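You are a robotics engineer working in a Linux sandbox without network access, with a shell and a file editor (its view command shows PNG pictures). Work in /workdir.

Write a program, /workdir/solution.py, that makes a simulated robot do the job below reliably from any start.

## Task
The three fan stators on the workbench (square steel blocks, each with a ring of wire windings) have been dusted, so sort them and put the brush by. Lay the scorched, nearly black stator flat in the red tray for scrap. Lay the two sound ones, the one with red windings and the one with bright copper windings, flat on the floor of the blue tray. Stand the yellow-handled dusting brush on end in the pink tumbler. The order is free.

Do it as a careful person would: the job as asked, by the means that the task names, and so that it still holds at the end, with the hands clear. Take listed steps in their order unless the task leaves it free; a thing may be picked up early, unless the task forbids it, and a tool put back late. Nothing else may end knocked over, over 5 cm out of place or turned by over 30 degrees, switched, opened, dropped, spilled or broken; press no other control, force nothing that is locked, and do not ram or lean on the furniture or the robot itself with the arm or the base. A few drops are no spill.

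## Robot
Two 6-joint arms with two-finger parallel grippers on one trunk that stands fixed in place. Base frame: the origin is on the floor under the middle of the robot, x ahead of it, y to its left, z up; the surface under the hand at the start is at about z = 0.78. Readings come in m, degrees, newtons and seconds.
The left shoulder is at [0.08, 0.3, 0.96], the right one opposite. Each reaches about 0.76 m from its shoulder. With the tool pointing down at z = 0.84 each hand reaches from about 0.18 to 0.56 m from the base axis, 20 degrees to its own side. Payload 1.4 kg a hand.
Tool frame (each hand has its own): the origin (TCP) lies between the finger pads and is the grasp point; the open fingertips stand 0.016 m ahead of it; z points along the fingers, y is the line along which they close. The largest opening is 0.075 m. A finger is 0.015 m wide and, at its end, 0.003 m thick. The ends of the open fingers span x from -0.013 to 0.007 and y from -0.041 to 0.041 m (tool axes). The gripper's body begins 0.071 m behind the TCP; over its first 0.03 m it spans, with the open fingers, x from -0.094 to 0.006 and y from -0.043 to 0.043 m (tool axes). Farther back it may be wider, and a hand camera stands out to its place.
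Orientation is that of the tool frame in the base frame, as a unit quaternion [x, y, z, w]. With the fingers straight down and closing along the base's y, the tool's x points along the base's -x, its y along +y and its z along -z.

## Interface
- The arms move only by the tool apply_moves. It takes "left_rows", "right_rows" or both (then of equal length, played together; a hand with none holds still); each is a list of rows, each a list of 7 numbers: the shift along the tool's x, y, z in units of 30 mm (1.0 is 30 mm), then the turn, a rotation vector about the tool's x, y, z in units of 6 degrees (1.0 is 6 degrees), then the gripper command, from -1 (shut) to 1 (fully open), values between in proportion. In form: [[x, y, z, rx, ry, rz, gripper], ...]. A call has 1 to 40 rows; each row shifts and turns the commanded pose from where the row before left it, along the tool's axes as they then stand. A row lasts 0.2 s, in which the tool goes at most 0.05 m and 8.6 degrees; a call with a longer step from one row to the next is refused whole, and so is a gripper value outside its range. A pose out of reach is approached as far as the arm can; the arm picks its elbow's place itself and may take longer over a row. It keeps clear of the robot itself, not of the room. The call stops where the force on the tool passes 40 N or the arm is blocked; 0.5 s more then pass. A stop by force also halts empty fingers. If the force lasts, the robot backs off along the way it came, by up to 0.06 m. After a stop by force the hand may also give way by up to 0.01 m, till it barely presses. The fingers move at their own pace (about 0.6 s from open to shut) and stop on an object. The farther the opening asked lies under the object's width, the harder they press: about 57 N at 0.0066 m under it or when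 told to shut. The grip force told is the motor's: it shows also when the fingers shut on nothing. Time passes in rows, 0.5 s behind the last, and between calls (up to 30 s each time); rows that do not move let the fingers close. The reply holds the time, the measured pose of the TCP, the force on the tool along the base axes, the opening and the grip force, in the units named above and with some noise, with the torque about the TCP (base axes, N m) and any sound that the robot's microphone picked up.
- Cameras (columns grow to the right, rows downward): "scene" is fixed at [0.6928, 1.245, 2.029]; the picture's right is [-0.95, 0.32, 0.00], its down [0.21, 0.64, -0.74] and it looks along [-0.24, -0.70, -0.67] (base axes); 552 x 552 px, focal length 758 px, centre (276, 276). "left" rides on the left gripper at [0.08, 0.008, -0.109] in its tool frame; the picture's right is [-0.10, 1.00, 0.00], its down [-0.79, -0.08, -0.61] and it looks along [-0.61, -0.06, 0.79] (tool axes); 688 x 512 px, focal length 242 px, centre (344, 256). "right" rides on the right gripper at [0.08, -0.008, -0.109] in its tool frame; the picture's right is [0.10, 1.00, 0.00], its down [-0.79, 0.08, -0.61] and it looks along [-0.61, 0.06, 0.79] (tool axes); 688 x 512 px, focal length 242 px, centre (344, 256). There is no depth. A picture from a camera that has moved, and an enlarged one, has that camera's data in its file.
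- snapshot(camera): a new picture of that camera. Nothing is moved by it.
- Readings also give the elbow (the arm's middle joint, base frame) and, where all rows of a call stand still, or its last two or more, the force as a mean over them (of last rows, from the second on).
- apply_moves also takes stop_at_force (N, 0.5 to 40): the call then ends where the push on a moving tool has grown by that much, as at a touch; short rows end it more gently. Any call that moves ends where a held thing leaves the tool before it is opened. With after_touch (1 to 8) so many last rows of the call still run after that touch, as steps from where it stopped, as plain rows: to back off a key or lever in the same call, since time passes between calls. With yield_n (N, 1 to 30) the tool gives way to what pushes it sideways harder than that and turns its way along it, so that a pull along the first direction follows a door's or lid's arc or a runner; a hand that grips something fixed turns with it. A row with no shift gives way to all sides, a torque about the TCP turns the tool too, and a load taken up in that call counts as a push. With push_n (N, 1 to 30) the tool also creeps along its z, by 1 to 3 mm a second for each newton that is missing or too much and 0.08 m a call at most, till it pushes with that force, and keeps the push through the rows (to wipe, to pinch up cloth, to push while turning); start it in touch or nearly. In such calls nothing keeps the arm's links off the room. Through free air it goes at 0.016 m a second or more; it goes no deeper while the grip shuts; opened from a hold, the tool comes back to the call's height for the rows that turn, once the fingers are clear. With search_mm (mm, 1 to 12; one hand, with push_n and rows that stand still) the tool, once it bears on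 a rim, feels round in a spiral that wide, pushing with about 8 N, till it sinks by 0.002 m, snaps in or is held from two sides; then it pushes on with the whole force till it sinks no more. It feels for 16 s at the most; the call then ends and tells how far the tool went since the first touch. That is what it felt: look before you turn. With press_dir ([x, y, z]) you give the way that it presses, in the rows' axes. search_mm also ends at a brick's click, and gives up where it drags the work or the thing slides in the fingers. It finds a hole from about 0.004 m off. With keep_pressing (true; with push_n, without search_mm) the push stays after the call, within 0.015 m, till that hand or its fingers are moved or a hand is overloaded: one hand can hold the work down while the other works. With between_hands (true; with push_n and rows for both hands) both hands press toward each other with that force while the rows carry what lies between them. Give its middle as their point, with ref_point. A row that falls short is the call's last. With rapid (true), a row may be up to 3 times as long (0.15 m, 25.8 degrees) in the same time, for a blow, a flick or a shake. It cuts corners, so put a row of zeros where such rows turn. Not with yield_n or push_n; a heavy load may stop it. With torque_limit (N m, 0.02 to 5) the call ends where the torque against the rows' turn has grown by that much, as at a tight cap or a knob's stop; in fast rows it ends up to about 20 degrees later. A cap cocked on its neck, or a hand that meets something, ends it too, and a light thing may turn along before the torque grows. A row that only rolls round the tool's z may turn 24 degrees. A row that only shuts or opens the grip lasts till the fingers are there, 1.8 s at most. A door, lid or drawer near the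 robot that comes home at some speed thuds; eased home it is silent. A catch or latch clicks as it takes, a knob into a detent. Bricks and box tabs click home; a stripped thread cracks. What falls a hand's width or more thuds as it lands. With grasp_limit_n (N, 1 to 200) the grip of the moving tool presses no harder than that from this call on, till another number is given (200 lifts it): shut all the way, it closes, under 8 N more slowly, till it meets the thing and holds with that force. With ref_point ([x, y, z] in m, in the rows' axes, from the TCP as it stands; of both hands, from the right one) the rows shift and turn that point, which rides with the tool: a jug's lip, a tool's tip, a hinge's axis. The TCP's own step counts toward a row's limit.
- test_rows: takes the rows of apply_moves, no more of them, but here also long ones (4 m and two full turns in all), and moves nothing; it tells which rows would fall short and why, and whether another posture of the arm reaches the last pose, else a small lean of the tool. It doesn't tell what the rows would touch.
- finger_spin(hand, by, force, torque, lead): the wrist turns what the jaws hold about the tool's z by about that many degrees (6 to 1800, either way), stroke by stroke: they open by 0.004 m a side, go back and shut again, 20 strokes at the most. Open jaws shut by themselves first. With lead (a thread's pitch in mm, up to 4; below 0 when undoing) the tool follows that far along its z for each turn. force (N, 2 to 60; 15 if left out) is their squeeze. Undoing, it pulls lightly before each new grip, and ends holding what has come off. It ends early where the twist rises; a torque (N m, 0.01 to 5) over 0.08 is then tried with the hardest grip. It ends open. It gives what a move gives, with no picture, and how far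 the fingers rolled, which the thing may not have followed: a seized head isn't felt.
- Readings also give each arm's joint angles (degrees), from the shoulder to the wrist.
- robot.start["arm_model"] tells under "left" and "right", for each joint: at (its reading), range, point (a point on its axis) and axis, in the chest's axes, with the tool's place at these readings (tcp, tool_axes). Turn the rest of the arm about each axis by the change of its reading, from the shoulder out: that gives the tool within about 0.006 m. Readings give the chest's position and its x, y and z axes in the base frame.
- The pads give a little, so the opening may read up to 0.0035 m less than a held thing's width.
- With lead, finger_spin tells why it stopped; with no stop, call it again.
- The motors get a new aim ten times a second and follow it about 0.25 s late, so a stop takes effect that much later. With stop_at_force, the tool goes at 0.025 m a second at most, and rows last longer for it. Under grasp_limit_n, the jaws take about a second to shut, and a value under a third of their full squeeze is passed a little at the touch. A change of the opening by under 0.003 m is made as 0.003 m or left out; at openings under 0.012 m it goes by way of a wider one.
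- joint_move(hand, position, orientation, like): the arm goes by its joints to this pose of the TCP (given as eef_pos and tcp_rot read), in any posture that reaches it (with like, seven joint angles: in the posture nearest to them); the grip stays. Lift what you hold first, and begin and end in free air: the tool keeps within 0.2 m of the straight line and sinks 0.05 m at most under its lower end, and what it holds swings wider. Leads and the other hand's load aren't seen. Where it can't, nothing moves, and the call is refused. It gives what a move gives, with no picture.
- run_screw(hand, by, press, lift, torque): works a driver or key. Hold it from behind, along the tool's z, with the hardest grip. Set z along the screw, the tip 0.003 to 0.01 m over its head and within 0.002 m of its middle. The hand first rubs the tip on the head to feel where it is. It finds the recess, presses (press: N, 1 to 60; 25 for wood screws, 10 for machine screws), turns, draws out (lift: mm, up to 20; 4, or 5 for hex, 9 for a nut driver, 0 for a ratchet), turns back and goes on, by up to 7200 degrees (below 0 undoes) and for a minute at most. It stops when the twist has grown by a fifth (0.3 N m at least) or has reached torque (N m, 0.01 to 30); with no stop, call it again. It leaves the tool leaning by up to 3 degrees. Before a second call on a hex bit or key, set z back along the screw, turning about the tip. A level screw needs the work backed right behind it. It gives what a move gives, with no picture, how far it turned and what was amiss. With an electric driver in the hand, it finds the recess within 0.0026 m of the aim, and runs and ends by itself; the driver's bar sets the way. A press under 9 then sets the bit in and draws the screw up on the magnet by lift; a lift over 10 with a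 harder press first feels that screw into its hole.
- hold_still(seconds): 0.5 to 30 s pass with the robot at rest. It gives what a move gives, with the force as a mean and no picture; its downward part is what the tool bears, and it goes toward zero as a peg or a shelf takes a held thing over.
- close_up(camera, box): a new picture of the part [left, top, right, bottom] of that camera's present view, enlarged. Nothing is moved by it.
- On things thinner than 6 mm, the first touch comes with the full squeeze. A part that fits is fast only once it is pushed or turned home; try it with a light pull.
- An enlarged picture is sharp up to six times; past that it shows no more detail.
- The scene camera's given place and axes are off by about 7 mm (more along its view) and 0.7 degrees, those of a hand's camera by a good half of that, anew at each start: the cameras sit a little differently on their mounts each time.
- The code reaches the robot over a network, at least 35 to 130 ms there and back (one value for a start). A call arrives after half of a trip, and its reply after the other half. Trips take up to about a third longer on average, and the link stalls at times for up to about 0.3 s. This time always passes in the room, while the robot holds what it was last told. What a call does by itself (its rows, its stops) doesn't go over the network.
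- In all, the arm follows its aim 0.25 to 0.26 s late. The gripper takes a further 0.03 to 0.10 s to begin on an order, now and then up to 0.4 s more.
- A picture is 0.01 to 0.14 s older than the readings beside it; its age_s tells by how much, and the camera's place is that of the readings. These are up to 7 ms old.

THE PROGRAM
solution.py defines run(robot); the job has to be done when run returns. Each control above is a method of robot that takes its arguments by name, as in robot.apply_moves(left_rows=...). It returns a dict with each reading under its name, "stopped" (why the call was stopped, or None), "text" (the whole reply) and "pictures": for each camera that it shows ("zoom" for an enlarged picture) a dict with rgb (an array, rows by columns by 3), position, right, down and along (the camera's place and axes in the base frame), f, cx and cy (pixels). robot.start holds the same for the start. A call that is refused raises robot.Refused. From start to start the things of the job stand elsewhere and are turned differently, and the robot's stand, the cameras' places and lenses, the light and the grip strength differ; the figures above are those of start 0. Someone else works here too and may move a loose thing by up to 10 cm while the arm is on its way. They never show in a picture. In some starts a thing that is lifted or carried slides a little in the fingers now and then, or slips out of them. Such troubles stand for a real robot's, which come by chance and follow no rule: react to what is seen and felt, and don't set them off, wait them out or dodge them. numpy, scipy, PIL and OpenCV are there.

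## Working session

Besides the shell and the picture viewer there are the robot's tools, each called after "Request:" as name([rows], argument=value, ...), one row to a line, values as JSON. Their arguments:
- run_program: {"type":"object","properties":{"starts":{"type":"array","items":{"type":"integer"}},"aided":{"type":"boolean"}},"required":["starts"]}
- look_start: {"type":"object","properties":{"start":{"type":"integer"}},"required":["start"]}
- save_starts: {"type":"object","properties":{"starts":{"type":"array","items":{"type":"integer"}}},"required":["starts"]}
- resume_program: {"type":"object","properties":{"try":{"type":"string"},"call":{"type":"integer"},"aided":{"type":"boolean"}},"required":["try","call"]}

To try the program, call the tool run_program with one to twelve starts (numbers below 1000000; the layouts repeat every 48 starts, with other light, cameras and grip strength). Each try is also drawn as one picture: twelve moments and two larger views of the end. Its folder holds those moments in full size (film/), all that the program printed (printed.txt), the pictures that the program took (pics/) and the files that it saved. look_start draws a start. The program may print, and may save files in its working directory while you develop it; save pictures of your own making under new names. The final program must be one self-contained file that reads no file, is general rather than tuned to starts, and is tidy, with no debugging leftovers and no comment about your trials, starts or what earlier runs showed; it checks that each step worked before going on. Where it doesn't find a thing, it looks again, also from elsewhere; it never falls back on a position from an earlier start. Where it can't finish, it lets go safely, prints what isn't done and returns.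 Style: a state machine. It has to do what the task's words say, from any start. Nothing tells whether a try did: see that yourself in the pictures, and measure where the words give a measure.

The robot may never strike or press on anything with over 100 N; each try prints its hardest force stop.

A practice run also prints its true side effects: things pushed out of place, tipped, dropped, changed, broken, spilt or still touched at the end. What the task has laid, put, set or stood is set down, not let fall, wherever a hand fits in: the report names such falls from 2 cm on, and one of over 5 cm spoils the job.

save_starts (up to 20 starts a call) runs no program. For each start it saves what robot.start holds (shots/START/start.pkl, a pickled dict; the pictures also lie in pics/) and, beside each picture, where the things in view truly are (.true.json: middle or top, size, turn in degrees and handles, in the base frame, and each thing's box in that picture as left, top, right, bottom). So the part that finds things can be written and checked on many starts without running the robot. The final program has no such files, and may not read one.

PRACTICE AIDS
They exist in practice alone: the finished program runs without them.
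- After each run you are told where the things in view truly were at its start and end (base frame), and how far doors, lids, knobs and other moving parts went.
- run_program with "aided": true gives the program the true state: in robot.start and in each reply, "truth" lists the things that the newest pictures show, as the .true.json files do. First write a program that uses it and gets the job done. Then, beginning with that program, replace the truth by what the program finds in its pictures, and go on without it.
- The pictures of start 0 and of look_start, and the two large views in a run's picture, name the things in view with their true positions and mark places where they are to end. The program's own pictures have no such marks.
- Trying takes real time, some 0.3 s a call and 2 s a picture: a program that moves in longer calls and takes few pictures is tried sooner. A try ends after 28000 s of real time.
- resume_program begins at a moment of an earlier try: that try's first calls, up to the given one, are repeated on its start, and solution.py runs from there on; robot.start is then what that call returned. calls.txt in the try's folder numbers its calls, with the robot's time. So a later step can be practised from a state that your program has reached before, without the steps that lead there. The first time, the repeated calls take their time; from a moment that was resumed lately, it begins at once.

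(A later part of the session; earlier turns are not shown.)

```bash
cd /workdir/dev; cat p3_survey.py; cat p4_hand.py
```

```text
from p2_vision import *
#--

# ---------------------------------------------------------------- cameras

# The least match with which a thing counts as seen.
SEEN = {"stator": 0.42, "brush": 0.45, "tumbler": 0.4, "tray": 0.38}
SURE = 0.55
SEEN_IN_HAND = {"stator": 0.3, "brush": 0.45}

# Glow and hue of each stator's windings, and how much these vary.
WINDING_COLOURS = {"scorched stator": (0.1, 0.11), "red stator": (0.85, 0.24),
                   "copper stator": (0.75, 0.08)}
WINDING_SPREAD = np.array([0.2, 0.06])


class Camera:
    """A camera on a hand, or the scene camera that watches both, with its stated place put right."""

    def __init__(self, robot, name, hand=None, watched=()):
        self.robot, self.name, self.hand, self.watched = robot, name, hand, watched
        self.whole = Picture.read(robot.start["pictures"][name])
        self.seat = hand.stated.inverse() @ self.whole.pose if hand else self.whole.pose
        self.cast = colour_cast(self.whole)
        self.error, self.trust = ORIGIN, 0.0

    @property
    def pose(self):
        return (self.hand.pose if self.hand else ORIGIN) @ self.seat @ self.error

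    def snapshot(self, box=None):
        if box:
            reply = self.robot.close_up(camera=self.name, box=box)
        else:
            reply = self.robot.snapshot(camera=self.name)
        picture = Picture.read(reply["pictures"]["zoom" if box else self.name])
        return replace(picture, rgb=(picture.rgb.astype(np.float32) + 8) / self.cast - 8)

    def put_right(self, picture):
        belief = self.hand.pose @ self.hand.stated.inverse() if self.hand else ORIGIN
        return replace(picture, pose=belief @ picture.pose @ self.error)

    def calibrate(self):
        """Find the camera's true seat from the empty fingers or the trunk, until that is sure."""
        if self.trust > (0.9 if self.hand else 0.4):
            return
        picture = self.snapshot()
        if self.hand:
            marks = finger_marks(self.hand.stated, self.hand.gap)
            error, match = mount_error(picture, marks, 0.004, 0.3)
        else:
            error, match = mount_error(picture, plate_marks(picture.pose.p), 0.007, 0.5)
        if match > max(self.trust, 0.3):
            self.error, self.trust = error, match

    def overview(self):
        picture = self.put_right(self.snapshot())
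        return View(picture, 1.25 * (picture.pose.p[2] - BENCH))

    def view(self, thing, margin, others=()):
        """An enlarged view of a thing and a margin round it; None if that is out of the picture."""
        whole = replace(self.whole, pose=self.pose)
        radius = norm(thing.half[:2]) + margin
        outline = [circle(12, radius, z) for z in (-radius / 2, radius / 2)]
        pixels = whole.project(thing.pose.p + np.concatenate(outline))
        low = np.clip(pixels.min(axis=0), 0, whole.size).astype(int)
        high = np.clip(pixels.max(axis=0), 0, whole.size).astype(int)
        if (high - low).min() < 12:
            return None
        small = (high - low).max() < 0.75 * whole.size.max()
        picture = self.snapshot([*low.tolist(), *high.tolist()] if small else None)
        if self.hand:
            balls = carried(self.hand.pose, self.hand.arm.hand_balls(self.hand.gap)[:-3])
        else:
            balls = np.concatenate([hand.balls() for hand in self.watched])
        solids = [trunk_distance] + [other.distance for other in others
                                     if norm(other.pose.p - thing.pose.p) < 0.25]
        return View(self.put_right(picture), norm(thing.pose.p - whole.pose.p), solids, balls)


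def levelled(thing, pivot):
    """The thing turned about a pivot till the one of its axes that is most upright is quite so."""
    axis = thing.pose.R[:, np.abs(thing.pose.R[2]).argmax()]
    if abs(axis[2]) < 0.98:
        return thing
    righting = turn(np.cross(axis * np.sign(axis[2]), UP))
    return Thing(thing.name, Pose(pivot + righting @ (thing.pose.p - pivot), righting @ thing.pose.R))


class Survey:
    """What one camera makes out of the job's things from where it is."""

    def __init__(self, camera, known, clues):
        self.camera, self.known, self.clues = camera, known, clues
        self.overview = camera.overview()
        self.found = {}
        self.stators = []  # each with its view, not yet named
        for name in ("tumbler", "red tray", "blue tray"):
            self.keep(*self.best_lying(name))
        self.find_stators()
        self.find_brush()

    def keep(self, thing, match):
        if thing and match > SEEN[thing.kind]:
            self.found[thing.name] = thing

    def others(self, name):
        """The things that may hide this one."""
        return [thing for thing in self.found.values() if thing.name != name]

    def view(self, name, spot, margin):
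        """An enlarged view of a spot; a hand's camera isn't trusted far off or at its picture's rim."""
        local = self.overview.picture.pose.to_local(spot)
        if self.camera.hand and (norm(local) > 0.5 or norm(local[:2]) > local[2]):
            return None
        return self.camera.view(Thing(name, Pose(spot, np.eye(3))), margin, self.others(name))

    def fit_resting(self, view, name, spot, turns, reach, tilt=0.0):
        """The best fit of a thing that rests on the bench or in a tray, in one of some turns."""
        ray, hand = spot - view.eye, self.camera.hand
        middle = Thing(name, Pose(spot, np.eye(3))).resting(BENCH, ray if "tray" not in name else UP)
        floor = floor_at(spot, self.others(name)) if name in GOALS else BENCH
        guesses = [Thing(name, Pose(middle.pose.p, R)).resting(floor, ray) for R in turns]
        doubt = Doubt(reach, 1.0, 0.008 if hand or tilt else 0.0, max(tilt, 4.0 * bool(hand)), 90.0)
        thing, match = fit(view, guesses, doubt)
        thing = levelled(thing, hand.pose.p if hand else thing.pose.p)
        return thing.resting(floor, thing.pose.p - view.eye), match

    def best_lying(self, name):
        """The best fit of a container or the lying brush; a container that has stayed counts for more."""
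        reach = 0.09 if "tray" in name else 0.06
        span = {"tumbler": 1, "red tray": 90, "blue tray": 180, "brush": 360}[name]
        last = [self.known[name].pose.p] if name in self.known and name not in GOALS else []
        best = None, 0.0
        for spot in last + spots(self.overview, name, 3):
            view = self.view(name, spot, reach * 0.6)
            if view:
                thing, match = self.fit_resting(view, name, spot, about(2, np.arange(0, span, 15.0)), reach)
                match += 0.1 * any(norm(thing.pose.p - place) < 0.01 for place in last)
                best = max(best, (thing, match), key=lambda result: result[1])
            if best[1] >= 0.7:
                break
        return best

    def stator_trials(self, last):
        """Places to try for a stator, and whether for one that leans or stands on edge there.

        First come their last places and where wire shows, then round the places where one is
        lost. Only there can one have tipped.
        """
        wire = spots(self.overview, STATORS[0], 12, self.found.get("red tray"))
        for spot in last + wire:
            yield spot, False
        lost = [place for place in last if self.is_free(place, 0.05)]
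        for spot in wire + lost:
            if any(norm(spot - place) < 0.16 for place in lost):
                yield spot, True
        for place in lost:
            for step in circle(6, 0.055):
                yield from ((place + step, False), (place + step, True))

    def is_free(self, place, room):
        return all(norm(place - stator.pose.p) > room for stator, _ in self.stators)

    def find_stators(self):
        spin, tilt = grid(np.arange(0, 360, 20.0), [30.0, 60.0, 90.0])
        lying, leaning = about(2, np.arange(0, 90, 15.0)), about(2, spin) @ about(0, tilt)
        last = [self.known[name].pose.p if name in self.known else self.clues[name]
                for name in STATORS if name in self.known or name in self.clues]
        last, unsure = [np.append(place[:2], BENCH + 0.025) for place in last], []
        for spot, tipped in self.stator_trials(last):
            if len(self.stators) == len(STATORS):
                break
            view = self.is_free(spot, 0.045) and self.view(STATORS[0], spot, 0.035)
            if not view:
                continue
            fits = [self.fit_resting(view, name, spot, leaning if tipped else lying, 0.036, 12.0 * tipped)
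                    for name in ("red stator", "copper stator")]
            stator, match = max(fits, key=lambda result: result[1])
            match -= 0.06 * tipped
            if match > SURE and self.is_free(stator.pose.p, 0.04):
                self.stators.append((stator, view))
            elif match > SEEN["stator"] and any(norm(spot - place) < 0.16 for place in last):
                unsure.append((match, stator, view))
        for _, stator, view in sorted(unsure, key=lambda result: -result[0]):
            if len(self.stators) < len(STATORS) and self.is_free(stator.pose.p, 0.04):
                self.stators.append((stator, view))
        self.name_stators()

    def name_stators(self):
        """Tell them apart by their windings' colours and by where they were before."""
        costs = np.zeros((len(self.stators), len(STATORS)))
        for i, (stator, view) in enumerate(self.stators):
            colour = winding_colour(view, stator)
            for j, name in enumerate(STATORS):
                gone = norm(self.known[name].pose.p - stator.pose.p) if name in self.known else 1.0
                stayed = ramp(gone, 0.07, 0.035) if self.camera.hand else ramp(gone, 0.04, 0.02)
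                costs[i, j] = norm((colour - WINDING_COLOURS[name]) / WINDING_SPREAD) ** 2 - 25 * stayed
        for i, j in zip(*linear_sum_assignment(costs)):
            stator, view = self.stators[i]
            tilt = 0.0 if stator.is_flat else 6.0
            self.found[STATORS[j]], _ = self.fit_resting(
                view, STATORS[j], stator.pose.p, stator.pose.R[None], 0.012, tilt)

    def find_brush(self):
        """Unless it plainly lies on the bench, a stood or lost brush may be in the tumbler."""
        tumbler = self.found.get("tumbler", self.known.get("tumbler"))
        lying, match = self.best_lying("brush")
        self.keep(lying, match)
        if "brush" in self.known:
            doubtful = abs(self.known["brush"].pose.R[2, 0]) > 0.8
        else:
            doubtful = "brush" in self.clues
        if tumbler and doubtful and match < 0.7:
            self.keep(*self.brush_in(tumbler))

    def brush_in(self, tumbler):
        """Often seen end on, a standing brush is judged by how much of its colour shows."""
        view = self.camera.view(Thing("brush", tumbler.pose.shifted(0.06 * UP)), 0.0, [tumbler])
        if view is None:
            return None, 0.0
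        x, y = np.meshgrid(*[np.arange(-0.06, 0.061, 0.002)] * 2)
        over = tumbler.pose.p + np.stack([x, y, 0 * x + 0.075], axis=-1)
        area = view.sample("straw", view.picture.project(over), 1.0).sum() * 0.002 ** 2
        way, lean, spin, end = grid(np.arange(0, 360, 60.0), [16.0], [0.0, 60.0, 120.0], [-90.0, 90.0])
        turns = about(2, way) @ about(1, lean) @ about(2, spin) @ about(1, end)
        guesses = [Thing("brush", Pose(tumbler.pose.p + 0.036 * R[:, 0] * np.sign(R[2, 0]), R))
                   for R in turns]
        brush, _ = fit(view, guesses, Doubt(0.012, 0.008, 0.004, 8.0, 45.0))
        return brush if tumbler.holds(brush) else guesses[0], area / (4 * np.prod(brush.half[1:]))
from p3_survey import *
#--

# ---------------------------------------------------------------- moving

class Stopped(Exception):
    """A move ended early: by force, by a blocked arm or because the load was lost."""


class Hand:
    """One arm with its gripper and camera.

    The pose that the motors state is not quite the true one: error is the difference, as last
    seen. The soft joints lag and sag: trim is how far the command leads for that.
    """
    # Parking places by the shoulder: heading, distance, height and the tool's lean.
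    PARKINGS = [(heading, 0.26, 0.08, 25.0) for heading in (70.0, 105.0, 140.0, 35.0)]
    PARKINGS += [(120.0, 0.42, 0.04, 15.0)]
    TRIM_LOW = np.array([-0.025, -0.025, -0.022, -0.1, -0.1, -0.1])
    TRIM_HIGH = np.array([0.025, 0.025, 0.045, 0.1, 0.1, 0.1])

    def __init__(self, robot, name):
        self.robot, self.name = robot, name
        self.arm = Arm(1 if name == "left" else -1)
        self.reading = robot.start
        self.command = self.stated
        self.error, self.trim = np.zeros(6), np.zeros(6)
        self.opening = FULL_GAP
        self.held = None
        self.parking, self.parked = self.PARKINGS[0], False
        self.camera = Camera(robot, name, self)

    @property
    def stated(self):
        quaternion = self.reading[self.name + "_tcp_rot"]
        return Pose(np.array(self.reading[self.name + "_eef_pos"]),
                    Rotation.from_quat(quaternion).as_matrix())

    @property
    def pose(self):
        return moved(self.stated, self.error)

    @property
    def gap(self):
        return self.reading[self.name + "_finger_gap"]

    @property
    def load(self):
        """The held thing in the base frame; held itself is in the tool's."""
        return Thing(self.held.name, self.pose @ self.held.pose)

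    def balls(self):
        balls = self.arm.balls(self.arm.solve(self.stated), self.gap)
        return carried(self.pose @ self.stated.inverse(), balls)

    def play(self, rows):
        grip = 2 * self.opening / FULL_GAP - 1
        rows = [[*(float(value) for value in row), grip] for row in rows]
        for first in range(0, len(rows), 40):
            try:
                self.reading = self.robot.apply_moves(**{self.name + "_rows": rows[first:first + 40]})
                reason = self.reading["stopped"]
            except self.robot.Refused as refusal:
                reason = str(refusal)
            if reason or "out of reach" in self.reading["text"]:  # not all rows have taken effect
                self.command, self.trim = self.stated, np.zeros(6)
                if reason or len(rows) > first + 40:
                    raise Stopped(reason or "out of reach")

    def grip(self, opening):
        self.opening = opening
        self.play([np.zeros(6)])

    def follow(self, path, stride):
        """Lead the tool through some poses, easing in and out, by at most a stride a row."""
        self.parked = False
        aims = self.arm.within_reach(moved(moved(path, -self.error), self.trim))
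        places = np.concatenate([self.command.p[None], aims.p])
        turns = Rotation.from_matrix(np.concatenate([self.command.R[None], aims.R]))
        spans = np.maximum(norm(np.diff(places, axis=0)) / stride,
                           (turns[:-1].inv() * turns[1:]).magnitude() / np.radians(8))
        knots = np.concatenate([[0], np.cumsum(spans + 1e-6)])
        shares = np.linspace(0, 1, int(np.ceil(1.4 * knots[-1])) + 1)
        times = np.clip(shares - 0.4 * np.sin(2 * np.pi * shares) / (2 * np.pi), 0, 1) * knots[-1]
        poses = Pose(np.stack([np.interp(times, knots, axis) for axis in places.T], axis=-1),
                     Slerp(knots, turns)(times).as_matrix())
        steps = poses[:-1].inverse() @ poses[1:]
        self.command = poses[-1]
        self.play(np.hstack([steps.p / 0.03, np.degrees(Rotation.from_matrix(steps.R).as_rotvec()) / 6]))

    def go(self, pose, stride=0.02):
        self.follow(pose[None], stride)

    def settle(self, pose, tolerance, rounds=5):
        """Trim the command till the tool is at a pose, less nicely in height; tells if it came near."""
        weights = np.array([1, 1, 0.4, 1, 1, 1])
        for _ in range(rounds):
            lack = change_between(self.pose, pose)
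            if within(lack * weights, tolerance, 2.0):
                return True
            self.trim = np.clip(self.trim + lack, self.TRIM_LOW, self.TRIM_HIGH)
            self.go(pose)
        return within(change_between(self.pose, pose) * weights, tolerance + 0.003, 4.0)

    def reach(self, pose, tolerance, stride=0.02):
        self.go(pose, stride)
        return self.settle(pose, tolerance)

    def rise(self, height, stride):
        """Go up with empty fingers; a first short leg lets the camera out from under the shoulder."""
        self.trim = np.zeros(6)
        self.follow(self.pose.shifted(np.outer([0.1, 1.0], height * UP)), stride)

    def touch_down(self, pose, stride):
        """Go down to a pose and on till something bears the tool; tells how high over it that is.

        Well above the pose, one halt may be no more than the joints' friction.
        """
        self.go(pose, stride)
        halts = 0
        for _ in range(6):
            height = self.pose.p[2]
            self.trim[2] -= 0.006
            self.go(pose)
            halts = halts + 1 if height - self.pose.p[2] < 0.002 else 0
            pressing = self.reading[self.name + "_force"][2] > 22
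            if pressing or halts >= (2 if height > pose.p[2] + 0.005 else 1):
                break
        return self.pose.p[2] - pose.p[2]

    def travel(self, goal, things, floor=BENCH):
        """Go to a pose round the things: an empty hand keeps high, a load stays low."""
        self.error = np.zeros(6)
        if not self.held:
            self.trim = np.zeros(6)
        first, last = self.arm.solve(self.stated), self.arm.solve(goal)
        straight = np.linspace(first, last, 4)
        shares = np.linspace(0, 1, 8)[1:, None]
        weights = np.array([1, 1, 1, 0.6, 0.4, 0.3])

        def route(detours):
            both, apart = detours[:, :6], detours[:, 6:]
            nodes = straight + np.stack([0 * both, both + apart, both - apart, 0 * both], axis=1)
            nodes[:, 1:3] = np.clip(nodes[:, 1:3], self.arm.low + 0.05, self.arm.high - 0.05)
            legs = np.diff(nodes, axis=1)
            return (nodes[:, :-1, None] + legs[:, :, None] * shares).reshape(len(nodes), -1, 6), legs

        def worth(detours):
            q, legs = route(detours)
            balls = self.arm.balls(q, self.gap)
            if self.held:
                load = carried(self.arm.links(q)[0] @ self.held.pose, self.held.balls())
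                balls = np.concatenate([balls, load], axis=-2)
            height = lowest(balls) - floor
            room = np.minimum(clearance(balls, things, berth=0.025), height - 0.01)
            cost = 12 * np.maximum(1 - room / 0.035, 0) ** 2
            cost += 1.5 * ramp(height, 0.05, 0.2) if self.held else 1.5 * ramp(height, 0.13, 0.03)
            lengths = norm(legs * weights)
            along = np.repeat(lengths, len(shares), axis=1) + 0.1
            return -(cost * along).sum(axis=1) / len(shares) - (lengths + 0.5 * lengths ** 2).sum(axis=1)

        detour, _ = maximise(worth, np.zeros(12), np.repeat([0.25, 0.12], 6), 12, 70)
        self.follow(self.arm.links(route(detour[None])[0][0])[0], 0.035 if self.held else 0.048)

    def outward(self, heading, distance, height, lean):
        """The tool's pose at a place from the shoulder, with its camera on the inside."""
        return Pose(self.arm.base + about(2, heading) @ [distance, 0, height], tool_axes(heading, lean))

    def parking_pose(self, parking):
        return self.outward(parking[0] * self.arm.side, *parking[1:])

    def choose_parking(self, points, eye):
        """Change to a parking place that hides fewer of some points from the scene camera."""

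        def hidden(parking):
            balls = self.arm.balls(self.arm.solve(self.parking_pose(parking)), FULL_GAP)
            upper_arm = np.linspace(np.append(self.arm.base, 0.035), balls[-2], 5)
            return (sight_room(points, eye, np.concatenate([balls, upper_arm])) < 0.01).sum()

        best = min(self.PARKINGS, key=hidden)
        if hidden(best) < hidden(self.parking) - 1:
            self.parking, self.parked = best, False

    def park(self, things, floor=BENCH):
        """Swing out to the side, clear of the scene camera's view and of the other arm."""
        if not self.parked:
            self.opening = FULL_GAP
            self.travel(self.parking_pose(self.parking), things, floor)
            if not within(change_between(self.stated, self.command), 0.03, 6.0):
                self.command = self.stated
            self.parked = True

    def vantage(self, pose, thing):
        """A level tool's pose, rolled and drawn back so that its camera shows a thing below."""
        roll, pitch, back = grid([-90.0, 90.0], np.arange(0, 31, 10.0), np.arange(0, 0.13, 0.02))
        poses = pose @ Pose(np.outer(back, -UP), about(1, pitch) @ about(2, roll))
        aside, _, ahead = ((poses @ self.camera.seat).inverse() @ thing.pose).p.T
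        q = self.arm.solve(poses)
        costs = (norm((q - self.arm.solve(pose))[:, :5]) + 4 * ramp(self.arm.slack(q), 5, -15)
                 + 3 * ramp(np.abs(aside) / ahead, 0.85, 1.5))
        return poses[costs.argmin()]

    def sight(self, thing, others, doubt, limit):
        """Put the hand's error right, up to a limit, by a look at a thing whose place is known.

        Gives the thing as seen, or None, and whether it was where it should be.
        """
        view = self.camera.view(thing, min(doubt.reach, 0.05), others)
        if view is None:
            return None, False
        if thing.kind == "tumbler":
            guesses = [thing.resting(BENCH + step * doubt.height) for step in range(-3, 4)]
        else:
            guesses = [thing.spun(sign * doubt.spin) for sign in (-1, 1)]
        seen, match = fit(view, guesses, doubt)
        if match < SEEN[thing.kind]:
            return None, False
        error = change_between(self.stated, thing.pose @ seen.pose.inverse() @ self.pose)
        in_place = within(error - self.error, limit, 14.0)
        if in_place:
            self.error = error
        return seen, in_place

    def look_at_load(self):
        """Notice if the held thing has clearly slid or swung between the fingers."""
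        view = self.camera.view(self.load, 0.025)
        if view:
            self.held = seat_in_hand(view, self.pose, self.held)


def seat_in_hand(view, tool, held):
    """A held thing in the tool's frame as a view shows it; unchanged unless that is clearly better."""
    pad = Pose(np.array([0.0, 0.0, 0.011 * (held.kind == "brush")]), np.eye(3))
    axes = tool.R[:, [2, 0, 1]]

    def fitted(swings, doubt):
        turns = [pad @ Pose.turned(about(1, swing)) @ pad.inverse() for swing in swings]
        thing, match = fit(view, [Thing(held.name, tool @ swing @ held.pose) for swing in turns], doubt, axes)
        thing = Thing(held.name, tool.inverse() @ thing.pose)
        return thing, match if thing.distance(pad.p) < 0.008 else 0.0

    unmoved, match = fitted([0.0], Doubt(0.0, 0.0005, 0.0005, 0.5, 0.5))
    options = [(held, SEEN[held.kind]), (unmoved if held.kind == "brush" else held, match + 0.12)]
    swings = np.arange(-60, 61, 10.0)
    for turns, reach, spin, oddness in (([0.0], 0.05, 1.5, 0.0), (swings, 0.0, 4.0, 0.03),
                                        (swings, 0.03, 4.0, 0.1)):
        thing, match = fitted(turns, Doubt(reach, 0.004 if reach else 0.001, 0.001, 1.5, spin))
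        options.append((thing, match - oddness))
    return max(options, key=lambda option: option[1])[0]
```

```bash
cd /workdir/dev; cat p2_vision.py
```

```text
from p1_body import *
#--
# ---------------------------------------------------------------- seeing

FINEST = 2500.0  # pixels a metre; finer pictures are shrunk to this
WOOD = np.array([0.18, -0.21])  # the bench's tint: red and blue against green, as logarithms

# The feature by which each thing is spotted from afar, and the width of its patch.
LOOKS = {"stator": ("wire", 0.06), "brush": ("yellow", 0.06), "tumbler": ("shape", 0.06),
         "red tray": ("red", 0.14), "blue tray": ("blue", 0.16)}

# The brush from tail to bristles: place along it, half width and half thickness.
BRUSH_OUTLINE = np.array([
    (-0.0795, 0.0035, 0.003), (-0.064, 0.007, 0.005), (-0.050, 0.0085, 0.005),
    (-0.036, 0.0085, 0.005), (-0.006, 0.0065, 0.005), (0.004, 0.008, 0.005),
    (0.018, 0.0125, 0.005), (0.050, 0.013, 0.005), (0.078, 0.0165, 0.005)])
BRUSH_JOINTS = np.array([-0.063, 0.019, 0.050])  # where handle, ferrule and bristles begin

# The outline of an open finger, as the hand's camera sees it.
FINGER_OUTLINE = np.array([
    (-0.0324, 0.0375, -0.0250), (-0.0035, 0.0367, 0.0114), (0.0045, 0.0384, 0.0164),
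    (0.0054, 0.0396, 0.0155), (0.0001, 0.0480, -0.0057), (0.0078, 0.0572, -0.0480)])


def blur(image, sigma):
    return cv2.GaussianBlur(image, (0, 0), max(sigma, 0.3))


@dataclass
class Picture:
    rgb: np.ndarray
    pose: Pose
    focal: float
    centre: np.ndarray

    @classmethod
    def read(cls, data):
        axes = np.stack([data["right"], data["down"], data["along"]], axis=-1)
        pose = Pose(np.array(data["position"]), Rotation.from_matrix(axes).as_matrix())
        return cls(data["rgb"], pose, data["f"], np.array([data["cx"], data["cy"]]))

    @property
    def size(self):
        return np.array(self.rgb.shape[1::-1])

    def project(self, points):
        local = self.pose.to_local(points)
        return self.centre + self.focal * local[..., :2] / np.maximum(local[..., 2:], 0.005)

    def shrunk(self, scale):
        rgb = cv2.resize(self.rgb, None, fx=scale, fy=scale, interpolation=cv2.INTER_AREA)
        return Picture(rgb, self.pose, self.focal * scale, self.centre * scale)


def light_and_tint(rgb):
    logs = np.log(blur(rgb.astype(np.float32), 0.7) + 8)
    return logs.mean(axis=2), blur(logs[..., ::2] - logs[..., 1:2], 0.8)


def colour_cast(picture):
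    """A camera's cast in red, green and blue, by the commonest colour where the bench must be."""
    x, y = grid(np.arange(0.3, 0.75, 0.02), np.arange(-0.55, 0.55, 0.02))
    pixels = picture.project(np.stack([x, y, 0 * x + BENCH], axis=-1)).astype(int)
    column, row = pixels[((pixels >= 0) & (pixels < picture.size)).all(axis=-1)].T
    tints = light_and_tint(blur(picture.rgb, 1.5))[1][row, column]
    alike = norm(tints[:, None] - tints) < 0.05
    votes = alike.sum(axis=1) * np.exp(-(norm(tints - WOOD) / 0.075) ** 2)
    if votes.max(initial=0) < 3:
        return np.ones(3, np.float32)
    red, blue = np.median(tints[alike[votes.argmax()]], axis=0) - WOOD
    return np.exp([red, 0, blue], dtype=np.float32)


def feature_maps(rgb, mm):
    """What each pixel looks like, at mm pixels a millimetre; the wood in view trims the tint."""
    light, tint = light_and_tint(rgb)
    wood = (np.abs(tint - WOOD) < 0.11).all(axis=-1)
    usual_light = np.median(light)
    if wood.mean() > 0.1:
        tint -= np.median(tint[wood], axis=0) - WOOD
        usual_light = np.median(light[wood])
    red, blue = cv2.split(tint)

    tone = np.dstack([light, 1.5 * red, 1.5 * blue])
    gx, gy = (cv2.Sobel(tone, -1, *order, scale=1 / 8) for order in ((1, 0), (0, 1)))
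    xx, yy, xy = (blur(dot(a, b), 0.8) for a, b in ((gx, gx), (gy, gy), (gx, gy)))
    strength = xx + yy + 0.025 ** 2

    disc = cv2.getStructuringElement(cv2.MORPH_ELLIPSE, (2 * max(1, int(1.5 * mm)) + 1,) * 2)
    glints = np.minimum(cv2.morphologyEx(light, cv2.MORPH_TOPHAT, disc), 0.35)
    smooth = blur(light, 0.4 * mm)
    ring = np.round(3.2 * mm * circle(8)[:, :2]).astype(int)
    around = np.min([np.roll(smooth, step, axis=(0, 1)) for step in ring], axis=0)
    return {
        "edge cos": (xx - yy) / strength,
        "edge sin": 2 * xy / strength,
        "wire": ramp(blur(glints, 1.2 * mm), 0.05, 0.14) * ramp(blur(red, 1.2 * mm), 0.14, 0.28),
        "glint": ramp(glints, 0.03, 0.15),
        "hole": ramp(around - smooth, 0.03, 0.35),
        "red": ramp(red, 0.4, 0.6) * ramp(blue + 0.5 * red, -0.1, 0.05),
        "blue": ramp(blue - red, 0.25, 0.5),
        "yellow": ramp(blue, -0.45, -0.7) * ramp(red + 0.25 * blue, 0.2, 0.08),
        "straw": ramp(red + blue, -0.12, -0.22) * ramp(red, 0.0, 0.06),
        "orange": ramp(red, 0.33, 0.48) * ramp(blue + 0.5 * red, -0.05, -0.2),
        "pink": ramp(blue, -0.17, -0.11) * ramp(red, 0.04, 0.09) * ramp(red, 0.33, 0.26),
        "grey": ramp(red - blue, 0.3, 0.15) * ramp(blue - red, 0.3, 0.15) * ramp(light, 5.1, 4.7),
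        "wood": ramp(norm(tint - WOOD), 0.13, 0.08),
        "glow": light - usual_light + 1.6 * red - 1.3 * blue,
        "hue": red + blue,
    }


class View:
    """A picture made ready for finding things at about a distance from its camera.

    Solids (distance functions) and balls are what may stand in the way.
    """

    def __init__(self, picture, distance, solids=(), balls=None):
        self.picture = picture.shrunk(min(1.0, FINEST * distance / picture.focal))
        self.eye = picture.pose.p
        self.mm = self.picture.focal / distance / 1000
        self.maps = feature_maps(self.picture.rgb, self.mm)
        self.blurred = {}
        self.solids, self.balls = solids, balls

    def map(self, name, haze):
        if (name, haze) not in self.blurred:
            self.blurred[name, haze] = blur(self.maps[name].astype(np.float32), haze * self.mm)
        return self.blurred[name, haze]

    def sample(self, name, pixels, haze):
        """A map, blurred by haze millimetres, at rows of pixels."""
        spots = (pixels - 0.5).astype(np.float32)
        return cv2.remap(self.map(name, haze), spots, None, cv2.INTER_LINEAR)

    def shows(self, points):
        pixels = self.picture.project(points)
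        shown = ((pixels > 1) & (pixels < self.picture.size - 1)).all(axis=-1)
        for solid in self.solids:
            shown &= unblocked(points, self.eye, solid, last=0.15)
        if self.balls is not None:
            shown &= sight_room(points, self.eye, self.balls) > 0.004
        return shown

    def match(self, marks, poses, haze):
        """How well the picture bears out a thing's marks at each pose; 1 at the very best."""
        total = np.zeros(len(poses.p))
        for mark in marks:
            pixels = self.picture.project(poses.to_world(mark.points))
            if mark.feature == "edge":
                ahead = self.picture.project(poses.to_world(mark.points + 0.001 * mark.along))
                u, v = np.moveaxis(ahead - pixels, -1, 0)
                values = ((v * v - u * u) * self.sample("edge cos", pixels, haze)
                          - 2 * u * v * self.sample("edge sin", pixels, haze)) / (u * u + v * v + 1e-9)
            else:
                values = self.sample(mark.feature, pixels, haze)
            total += mark.weight * values.mean(axis=-1)
        return total


@dataclass
class Mark:
    """Points of a thing at which a feature shows, or with a negative weight must not."""
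    feature: str
    weight: float
    points: np.ndarray
    along: np.ndarray = None

    def where(self, keep):
        along = None if self.along is None else self.along[keep]
        return Mark(self.feature, self.weight, self.points[keep], along)


def edges(weight, lines, count):
    """An edge mark with count points on each piece of some lines of corners."""
    starts = np.concatenate([line[:-1] for line in lines])
    steps = np.concatenate([np.diff(line, axis=0) for line in lines])
    shares = (np.arange(count)[:, None, None] + 0.5) / count
    return Mark("edge", weight, (starts + shares * steps).reshape(-1, 3),
                np.tile(unit(steps), (count, 1)))


def unblocked(points, eye, distance, first=0.003, last=0.07):
    """Which points have a ray to the eye that is free over a stretch of it."""
    steps = np.minimum(np.arange(first, last, 0.0035), norm(eye - points)[:, None])[..., None]
    return distance(points[:, None] + unit(eye - points)[:, None] * steps).min(axis=1) > 0


def stator_marks(half, eye):
    side, wire, coil = half[0], 0.0062, 0.0232
    face, crown = half[2] - 2 * wire, half[2] - wire

    def solid(p):
        radius = norm(p[..., :2])
        block = np.maximum(box_distance(p, [side - 0.001, side - 0.001, face]), 0.017 - radius)
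        return np.minimum(block, np.hypot(radius - coil, np.abs(p[..., 2]) - crown) - wire) + 0.0005

    def seen(mark):
        return mark.where(unblocked(mark.points, eye, solid))

    near = np.sign(eye[2])
    windings = [circle(20, coil + wire * np.cos(a), sign * (crown + wire * np.sin(a)))
                for a in np.radians([15, 90, 165]) for sign in (1, -1)]
    halo = np.concatenate([circle(24, side + 0.005, near * z) for z in (face, crown)]
                          + [circle(8, 0.008, near * crown), circle(8, 0.016, 0)])
    beside = halo[unblocked(halo, eye, lambda p: np.hypot(
        norm(p[..., :2]) - coil, np.abs(p[..., 2]) - crown) - wire - 0.002, first=-0.06)]
    corner, across = side - 0.0045, unit(np.cross(eye, UP))
    flanks = [corner * np.sign(way) + 0.0045 * way + np.outer([-face, face], UP)
              for way in (across, -across)]
    facing = ramp(abs(unit(eye)[2]), 0.15, 0.45)
    return [seen(Mark("wire", 0.35, np.concatenate(windings))), Mark("wire", -0.35, beside),
            seen(Mark("hole", 0.3 * facing, frame(corner, corner, near * face)[:4])),
            seen(edges(0.35, [frame(side, side, face), frame(side, side, -face)], 10)),
            edges(0.3 * (1 - facing), flanks, 6)]


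def brush_marks(eye):
    facing = unit(eye * [0, 1, 1])
    across = np.cross(facing, [1, 0, 0])

    def sections(x):
        """The spine, and from there the ways to the flank and to the side that faces the eye."""
        width, depth = (np.interp(x, BRUSH_OUTLINE[:, 0], BRUSH_OUTLINE[:, i]) for i in (1, 2))
        return (np.outer(x, [1, 0, 0]), np.outer(np.hypot(width * across[1], depth * across[2]), across),
                np.outer(1 / np.hypot(facing[1] / width, facing[2] / depth), facing))

    def face(first, last, count):
        middle, side, front = sections(np.linspace(first, last, count))
        return np.concatenate([middle + 0.8 * front + share * side for share in (-0.6, 0, 0.6)])

    spine, flank, _ = sections(np.linspace(BRUSH_OUTLINE[0, 0], BRUSH_OUTLINE[-1, 0], 33))
    outside = [spine + sign * (flank + 0.004 * across) for sign in (-1, 1)]
    joints = [middle + front + np.outer([-0.6, 0.6], side)
              for middle, side, front in zip(*sections(BRUSH_JOINTS))]
    handle, ferrule, bristles = BRUSH_JOINTS
    tail = face(handle - 0.012, handle - 0.002, 3)
    return [Mark("yellow", 0.3, face(handle + 0.002, ferrule, 16)),
            Mark("yellow", 0.2, face(bristles - 0.012, bristles - 0.001, 5)),
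            Mark("yellow", -0.25, face(bristles + 0.001, bristles + 0.012, 5)),
            Mark("yellow", -0.45, np.concatenate(outside)),
            Mark("orange", 0.1, tail), Mark("yellow", -0.05, tail),
            edges(0.3, [spine + flank, spine - flank], 1), edges(0.15, joints, 7)]


def tumbler_marks(half, eye):
    rim = circle(36, half[0] - 0.001, half[2])
    foot = circle(36, half[0] - 0.006, 0.001 - half[2])
    across = unit(np.cross(eye, UP))
    sides = [np.stack([sign * half[0] * across + half * UP,
                       sign * (half[0] - 0.005) * across - half * UP]) for sign in (-1, 1)]
    mouth = np.concatenate([circle(16, share * half[0], half[2]) for share in (0.4, 0.8)])
    halo = circle(36, half[0] + 0.006, half[2])
    base = edges(0.05, [np.concatenate([foot, foot[:1]])], 1)
    return [Mark("pink", 0.3, mouth), Mark("pink", -0.2, halo[halo[:, :2] @ eye[:2] < 0]),
            Mark("glint", 0.2, rim), edges(0.25, [np.concatenate([rim, rim[:1]])], 1),
            edges(0.2, sides, 12), base.where(base.points[:, :2] @ eye[:2] > 0)]


def tray_marks(name, eye):
    tray = Thing(name, ORIGIN)
    x, y, z = tray.half

    def loops(grown):
        return [frame(x + grown, y + grown, z), frame(x + grown, y + grown, -z)]

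    def walls(points):
        return tray.distance(points) + 0.0005

    halo = edges(0, loops(0.006), 8).points
    outline = edges(0.4, loops(0) + [frame(x - TRAY_WALL, y - TRAY_WALL, TRAY_FLOOR - z)], 8)
    colour = name.split()[0]
    return [Mark(colour, 0.6, edges(0, loops(-0.005) + loops(-0.035), 6).points),
            Mark(colour, -0.6, halo[unblocked(halo, eye, lambda p: walls(p) - 0.003, -0.12, 0.12)]),
            outline.where(unblocked(outline.points, eye, walls, last=0.12))]


def marks_in(view, thing):
    """The marks of a thing that a view can show; one mostly hidden counts for less."""
    eye = thing.pose.to_local(view.eye)
    if thing.kind == "stator":
        marks = stator_marks(thing.half, eye)
    elif thing.kind == "tumbler":
        marks = tumbler_marks(thing.half, eye)
    else:
        marks = brush_marks(eye) if thing.kind == "brush" else tray_marks(thing.name, eye)
    shown = []
    for mark in marks:
        if mark.feature == "edge" and thing.kind != "brush":
            mark = mark.where(np.abs(dot(mark.along, unit(eye - mark.points))) < 0.93)
        keep = view.shows(thing.pose.to_world(mark.points))
        if keep.any() and mark.weight:
            share = min(1.0, 2.5 * keep.mean())
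            shown.append(replace(mark.where(keep), weight=mark.weight * share))
    return shown


@dataclass
class Doubt:
    """How far a guess may be off: sideways at most, and as a rule in place (m) and turn (degrees)."""
    reach: float
    side: float
    height: float
    tilt: float
    spin: float


def fit(view, guesses, doubt, axes=np.eye(3)):
    """The thing that best explains the view, and its match; the doubt holds along the given axes."""
    tilt, spin = np.radians([doubt.tilt, doubt.spin])
    likely = np.array([doubt.side, doubt.side, doubt.height, tilt, tilt, spin])
    spread = np.minimum(likely, [0.004, 0.004, 0.008, 0.12, 0.12, 0.12])
    steps = np.arange(-int(doubt.reach / 0.006), int(doubt.reach / 0.006) + 1) * 0.006
    shifts = np.stack(grid(steps, steps, *[[0.0]] * 4), axis=-1)

    def changed(guess, changes):
        along_base = np.concatenate([changes[..., :3] @ axes.T, changes[..., 3:] @ axes.T], axis=-1)
        return Thing(guess.name, moved(guess.pose, along_base))

    def improve(guess, change, haze, narrowing):
        marks = marks_in(view, changed(guess, change))

        def worth(changes):
            oddness = np.log1p((changes / (2 * likely + 1e-9)) ** 2).sum(axis=-1)
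            return view.match(marks, changed(guess, changes).pose, haze) - 0.02 * oddness

        if narrowing is None:
            values = worth(shifts)
            return values.max(), guess, shifts[values.argmax()]
        change, value = maximise(worth, change, spread * narrowing, 8)
        return value, guess, change

    found = [(0, guess, np.zeros(6)) for guess in guesses]
    for haze, narrowing, keep in ((4.0, None, 7), (1.5, 1.0, 2), (0.5, 0.4, 1), (0.3, 0.15, 1)):
        found = [improve(guess, change, haze, narrowing) for _, guess, change in found]
        found = sorted(found, key=lambda result: -result[0])[:keep]
    thing = changed(*found[0][1:])
    return thing, view.match(marks_in(view, thing), thing.pose[None], 0.5)[0]


def plate_marks(eye):
    x, y, z = PLATE_HALF
    outline = edges(1.0, [frame(x, y, z) + PLATE_MIDDLE, frame(x, y, -z) + PLATE_MIDDLE], 30)
    return [outline.where(unblocked(outline.points, eye, trunk_distance))]


def finger_marks(tool, gap):
    finger = FINGER_OUTLINE + [0, (gap - FULL_GAP) / 2, 0]
    flesh = finger[[1, 4]].mean(axis=0) + np.outer(np.linspace(0, 0.8, 8),
                                                   finger[[0, 5]].mean(axis=0) - finger[1])
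    sides = ([1, -1, 1], [1, 1, 1])
    return [edges(1.0, [tool.to_world(finger * side) for side in sides], 10),
            Mark("grey", 0.3, tool.to_world(np.concatenate([flesh * side for side in sides])))]


def mount_error(picture, marks, shift, degrees):
    """How a camera really sits in its stated axes, judged by marks on the robot, and the match."""
    view = View(picture, norm(marks[0].points.mean(axis=0) - picture.pose.p))
    marks = [mark.where(view.shows(mark.points)) for mark in marks]
    if not all(len(mark.points) for mark in marks):
        return ORIGIN, 0.0
    likely = np.repeat([shift, np.radians(degrees)], 3)

    def worth(changes, pixels):
        seeming = picture.pose @ moved(ORIGIN, changes).inverse() @ picture.pose.inverse()
        return view.match(marks, seeming, pixels / view.mm) - 0.003 * norm(changes / likely) ** 2

    change, match = np.zeros(6), 0.0
    for pixels, widening in ((3.0, 1.5), (1.0, 0.5), (0.4, 0.2)):
        change, match = maximise(lambda c: worth(c, pixels), change, likely * widening, 6, 300)
    return moved(ORIGIN, change), match


def spots(view, name, count, decoy=None):
    """The places over the bench that look most like a thing from afar, best first.

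    A decoy is a tray whose walls look alike and are left out.
    """
    feature, width = LOOKS["stator" if name in STATORS else name]
    x, y = np.meshgrid(np.arange(-0.15, 0.9, 0.01), np.arange(-0.7, 0.7, 0.01))
    points = np.stack([x, y, 0 * x + BENCH + 0.9 * SIZES[name][2]], axis=-1)
    if feature == "shape":
        models = Thing(name, Pose(points.reshape(-1, 3), np.eye(3))).resting(BENCH)
        marks = tumbler_marks(models.half, view.eye - [0.5, 0, BENCH])
        peaks = view.match(marks, models.pose, 2.5).reshape(x.shape)
    else:
        look = view.sample(feature, view.picture.project(points), 4.0)
        if decoy:
            look *= unblocked(points.reshape(-1, 3), view.eye, lambda p: decoy.distance(p) - 0.012,
                              -0.06, 0.02).reshape(x.shape)
        peaks = blur(look, width / 0.04) - blur(look, width / 0.015)
    peaks[box_distance(points - PLATE_MIDDLE, PLATE_HALF[:2]) < 0] = 0
    found = []
    while len(found) < count and peaks.max() > 0.02:
        found.append(points.reshape(-1, 3)[peaks.argmax()])
        peaks[norm(points - found[-1]) < 0.8 * width] = 0
    return found


def winding_colour(view, stator):
    """How brightly a stator's windings glow beside the bench, and how red they are."""
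    windings = stator_marks(stator.half, stator.pose.to_local(view.eye))[0]
    points = stator.pose.to_world(windings.points)
    pixels = view.picture.project(points[view.shows(points) | ~view.shows(points).any()])[None]
    return np.array([np.median(view.sample(name, pixels, 1.0)) for name in ("glow", "hue")])
```

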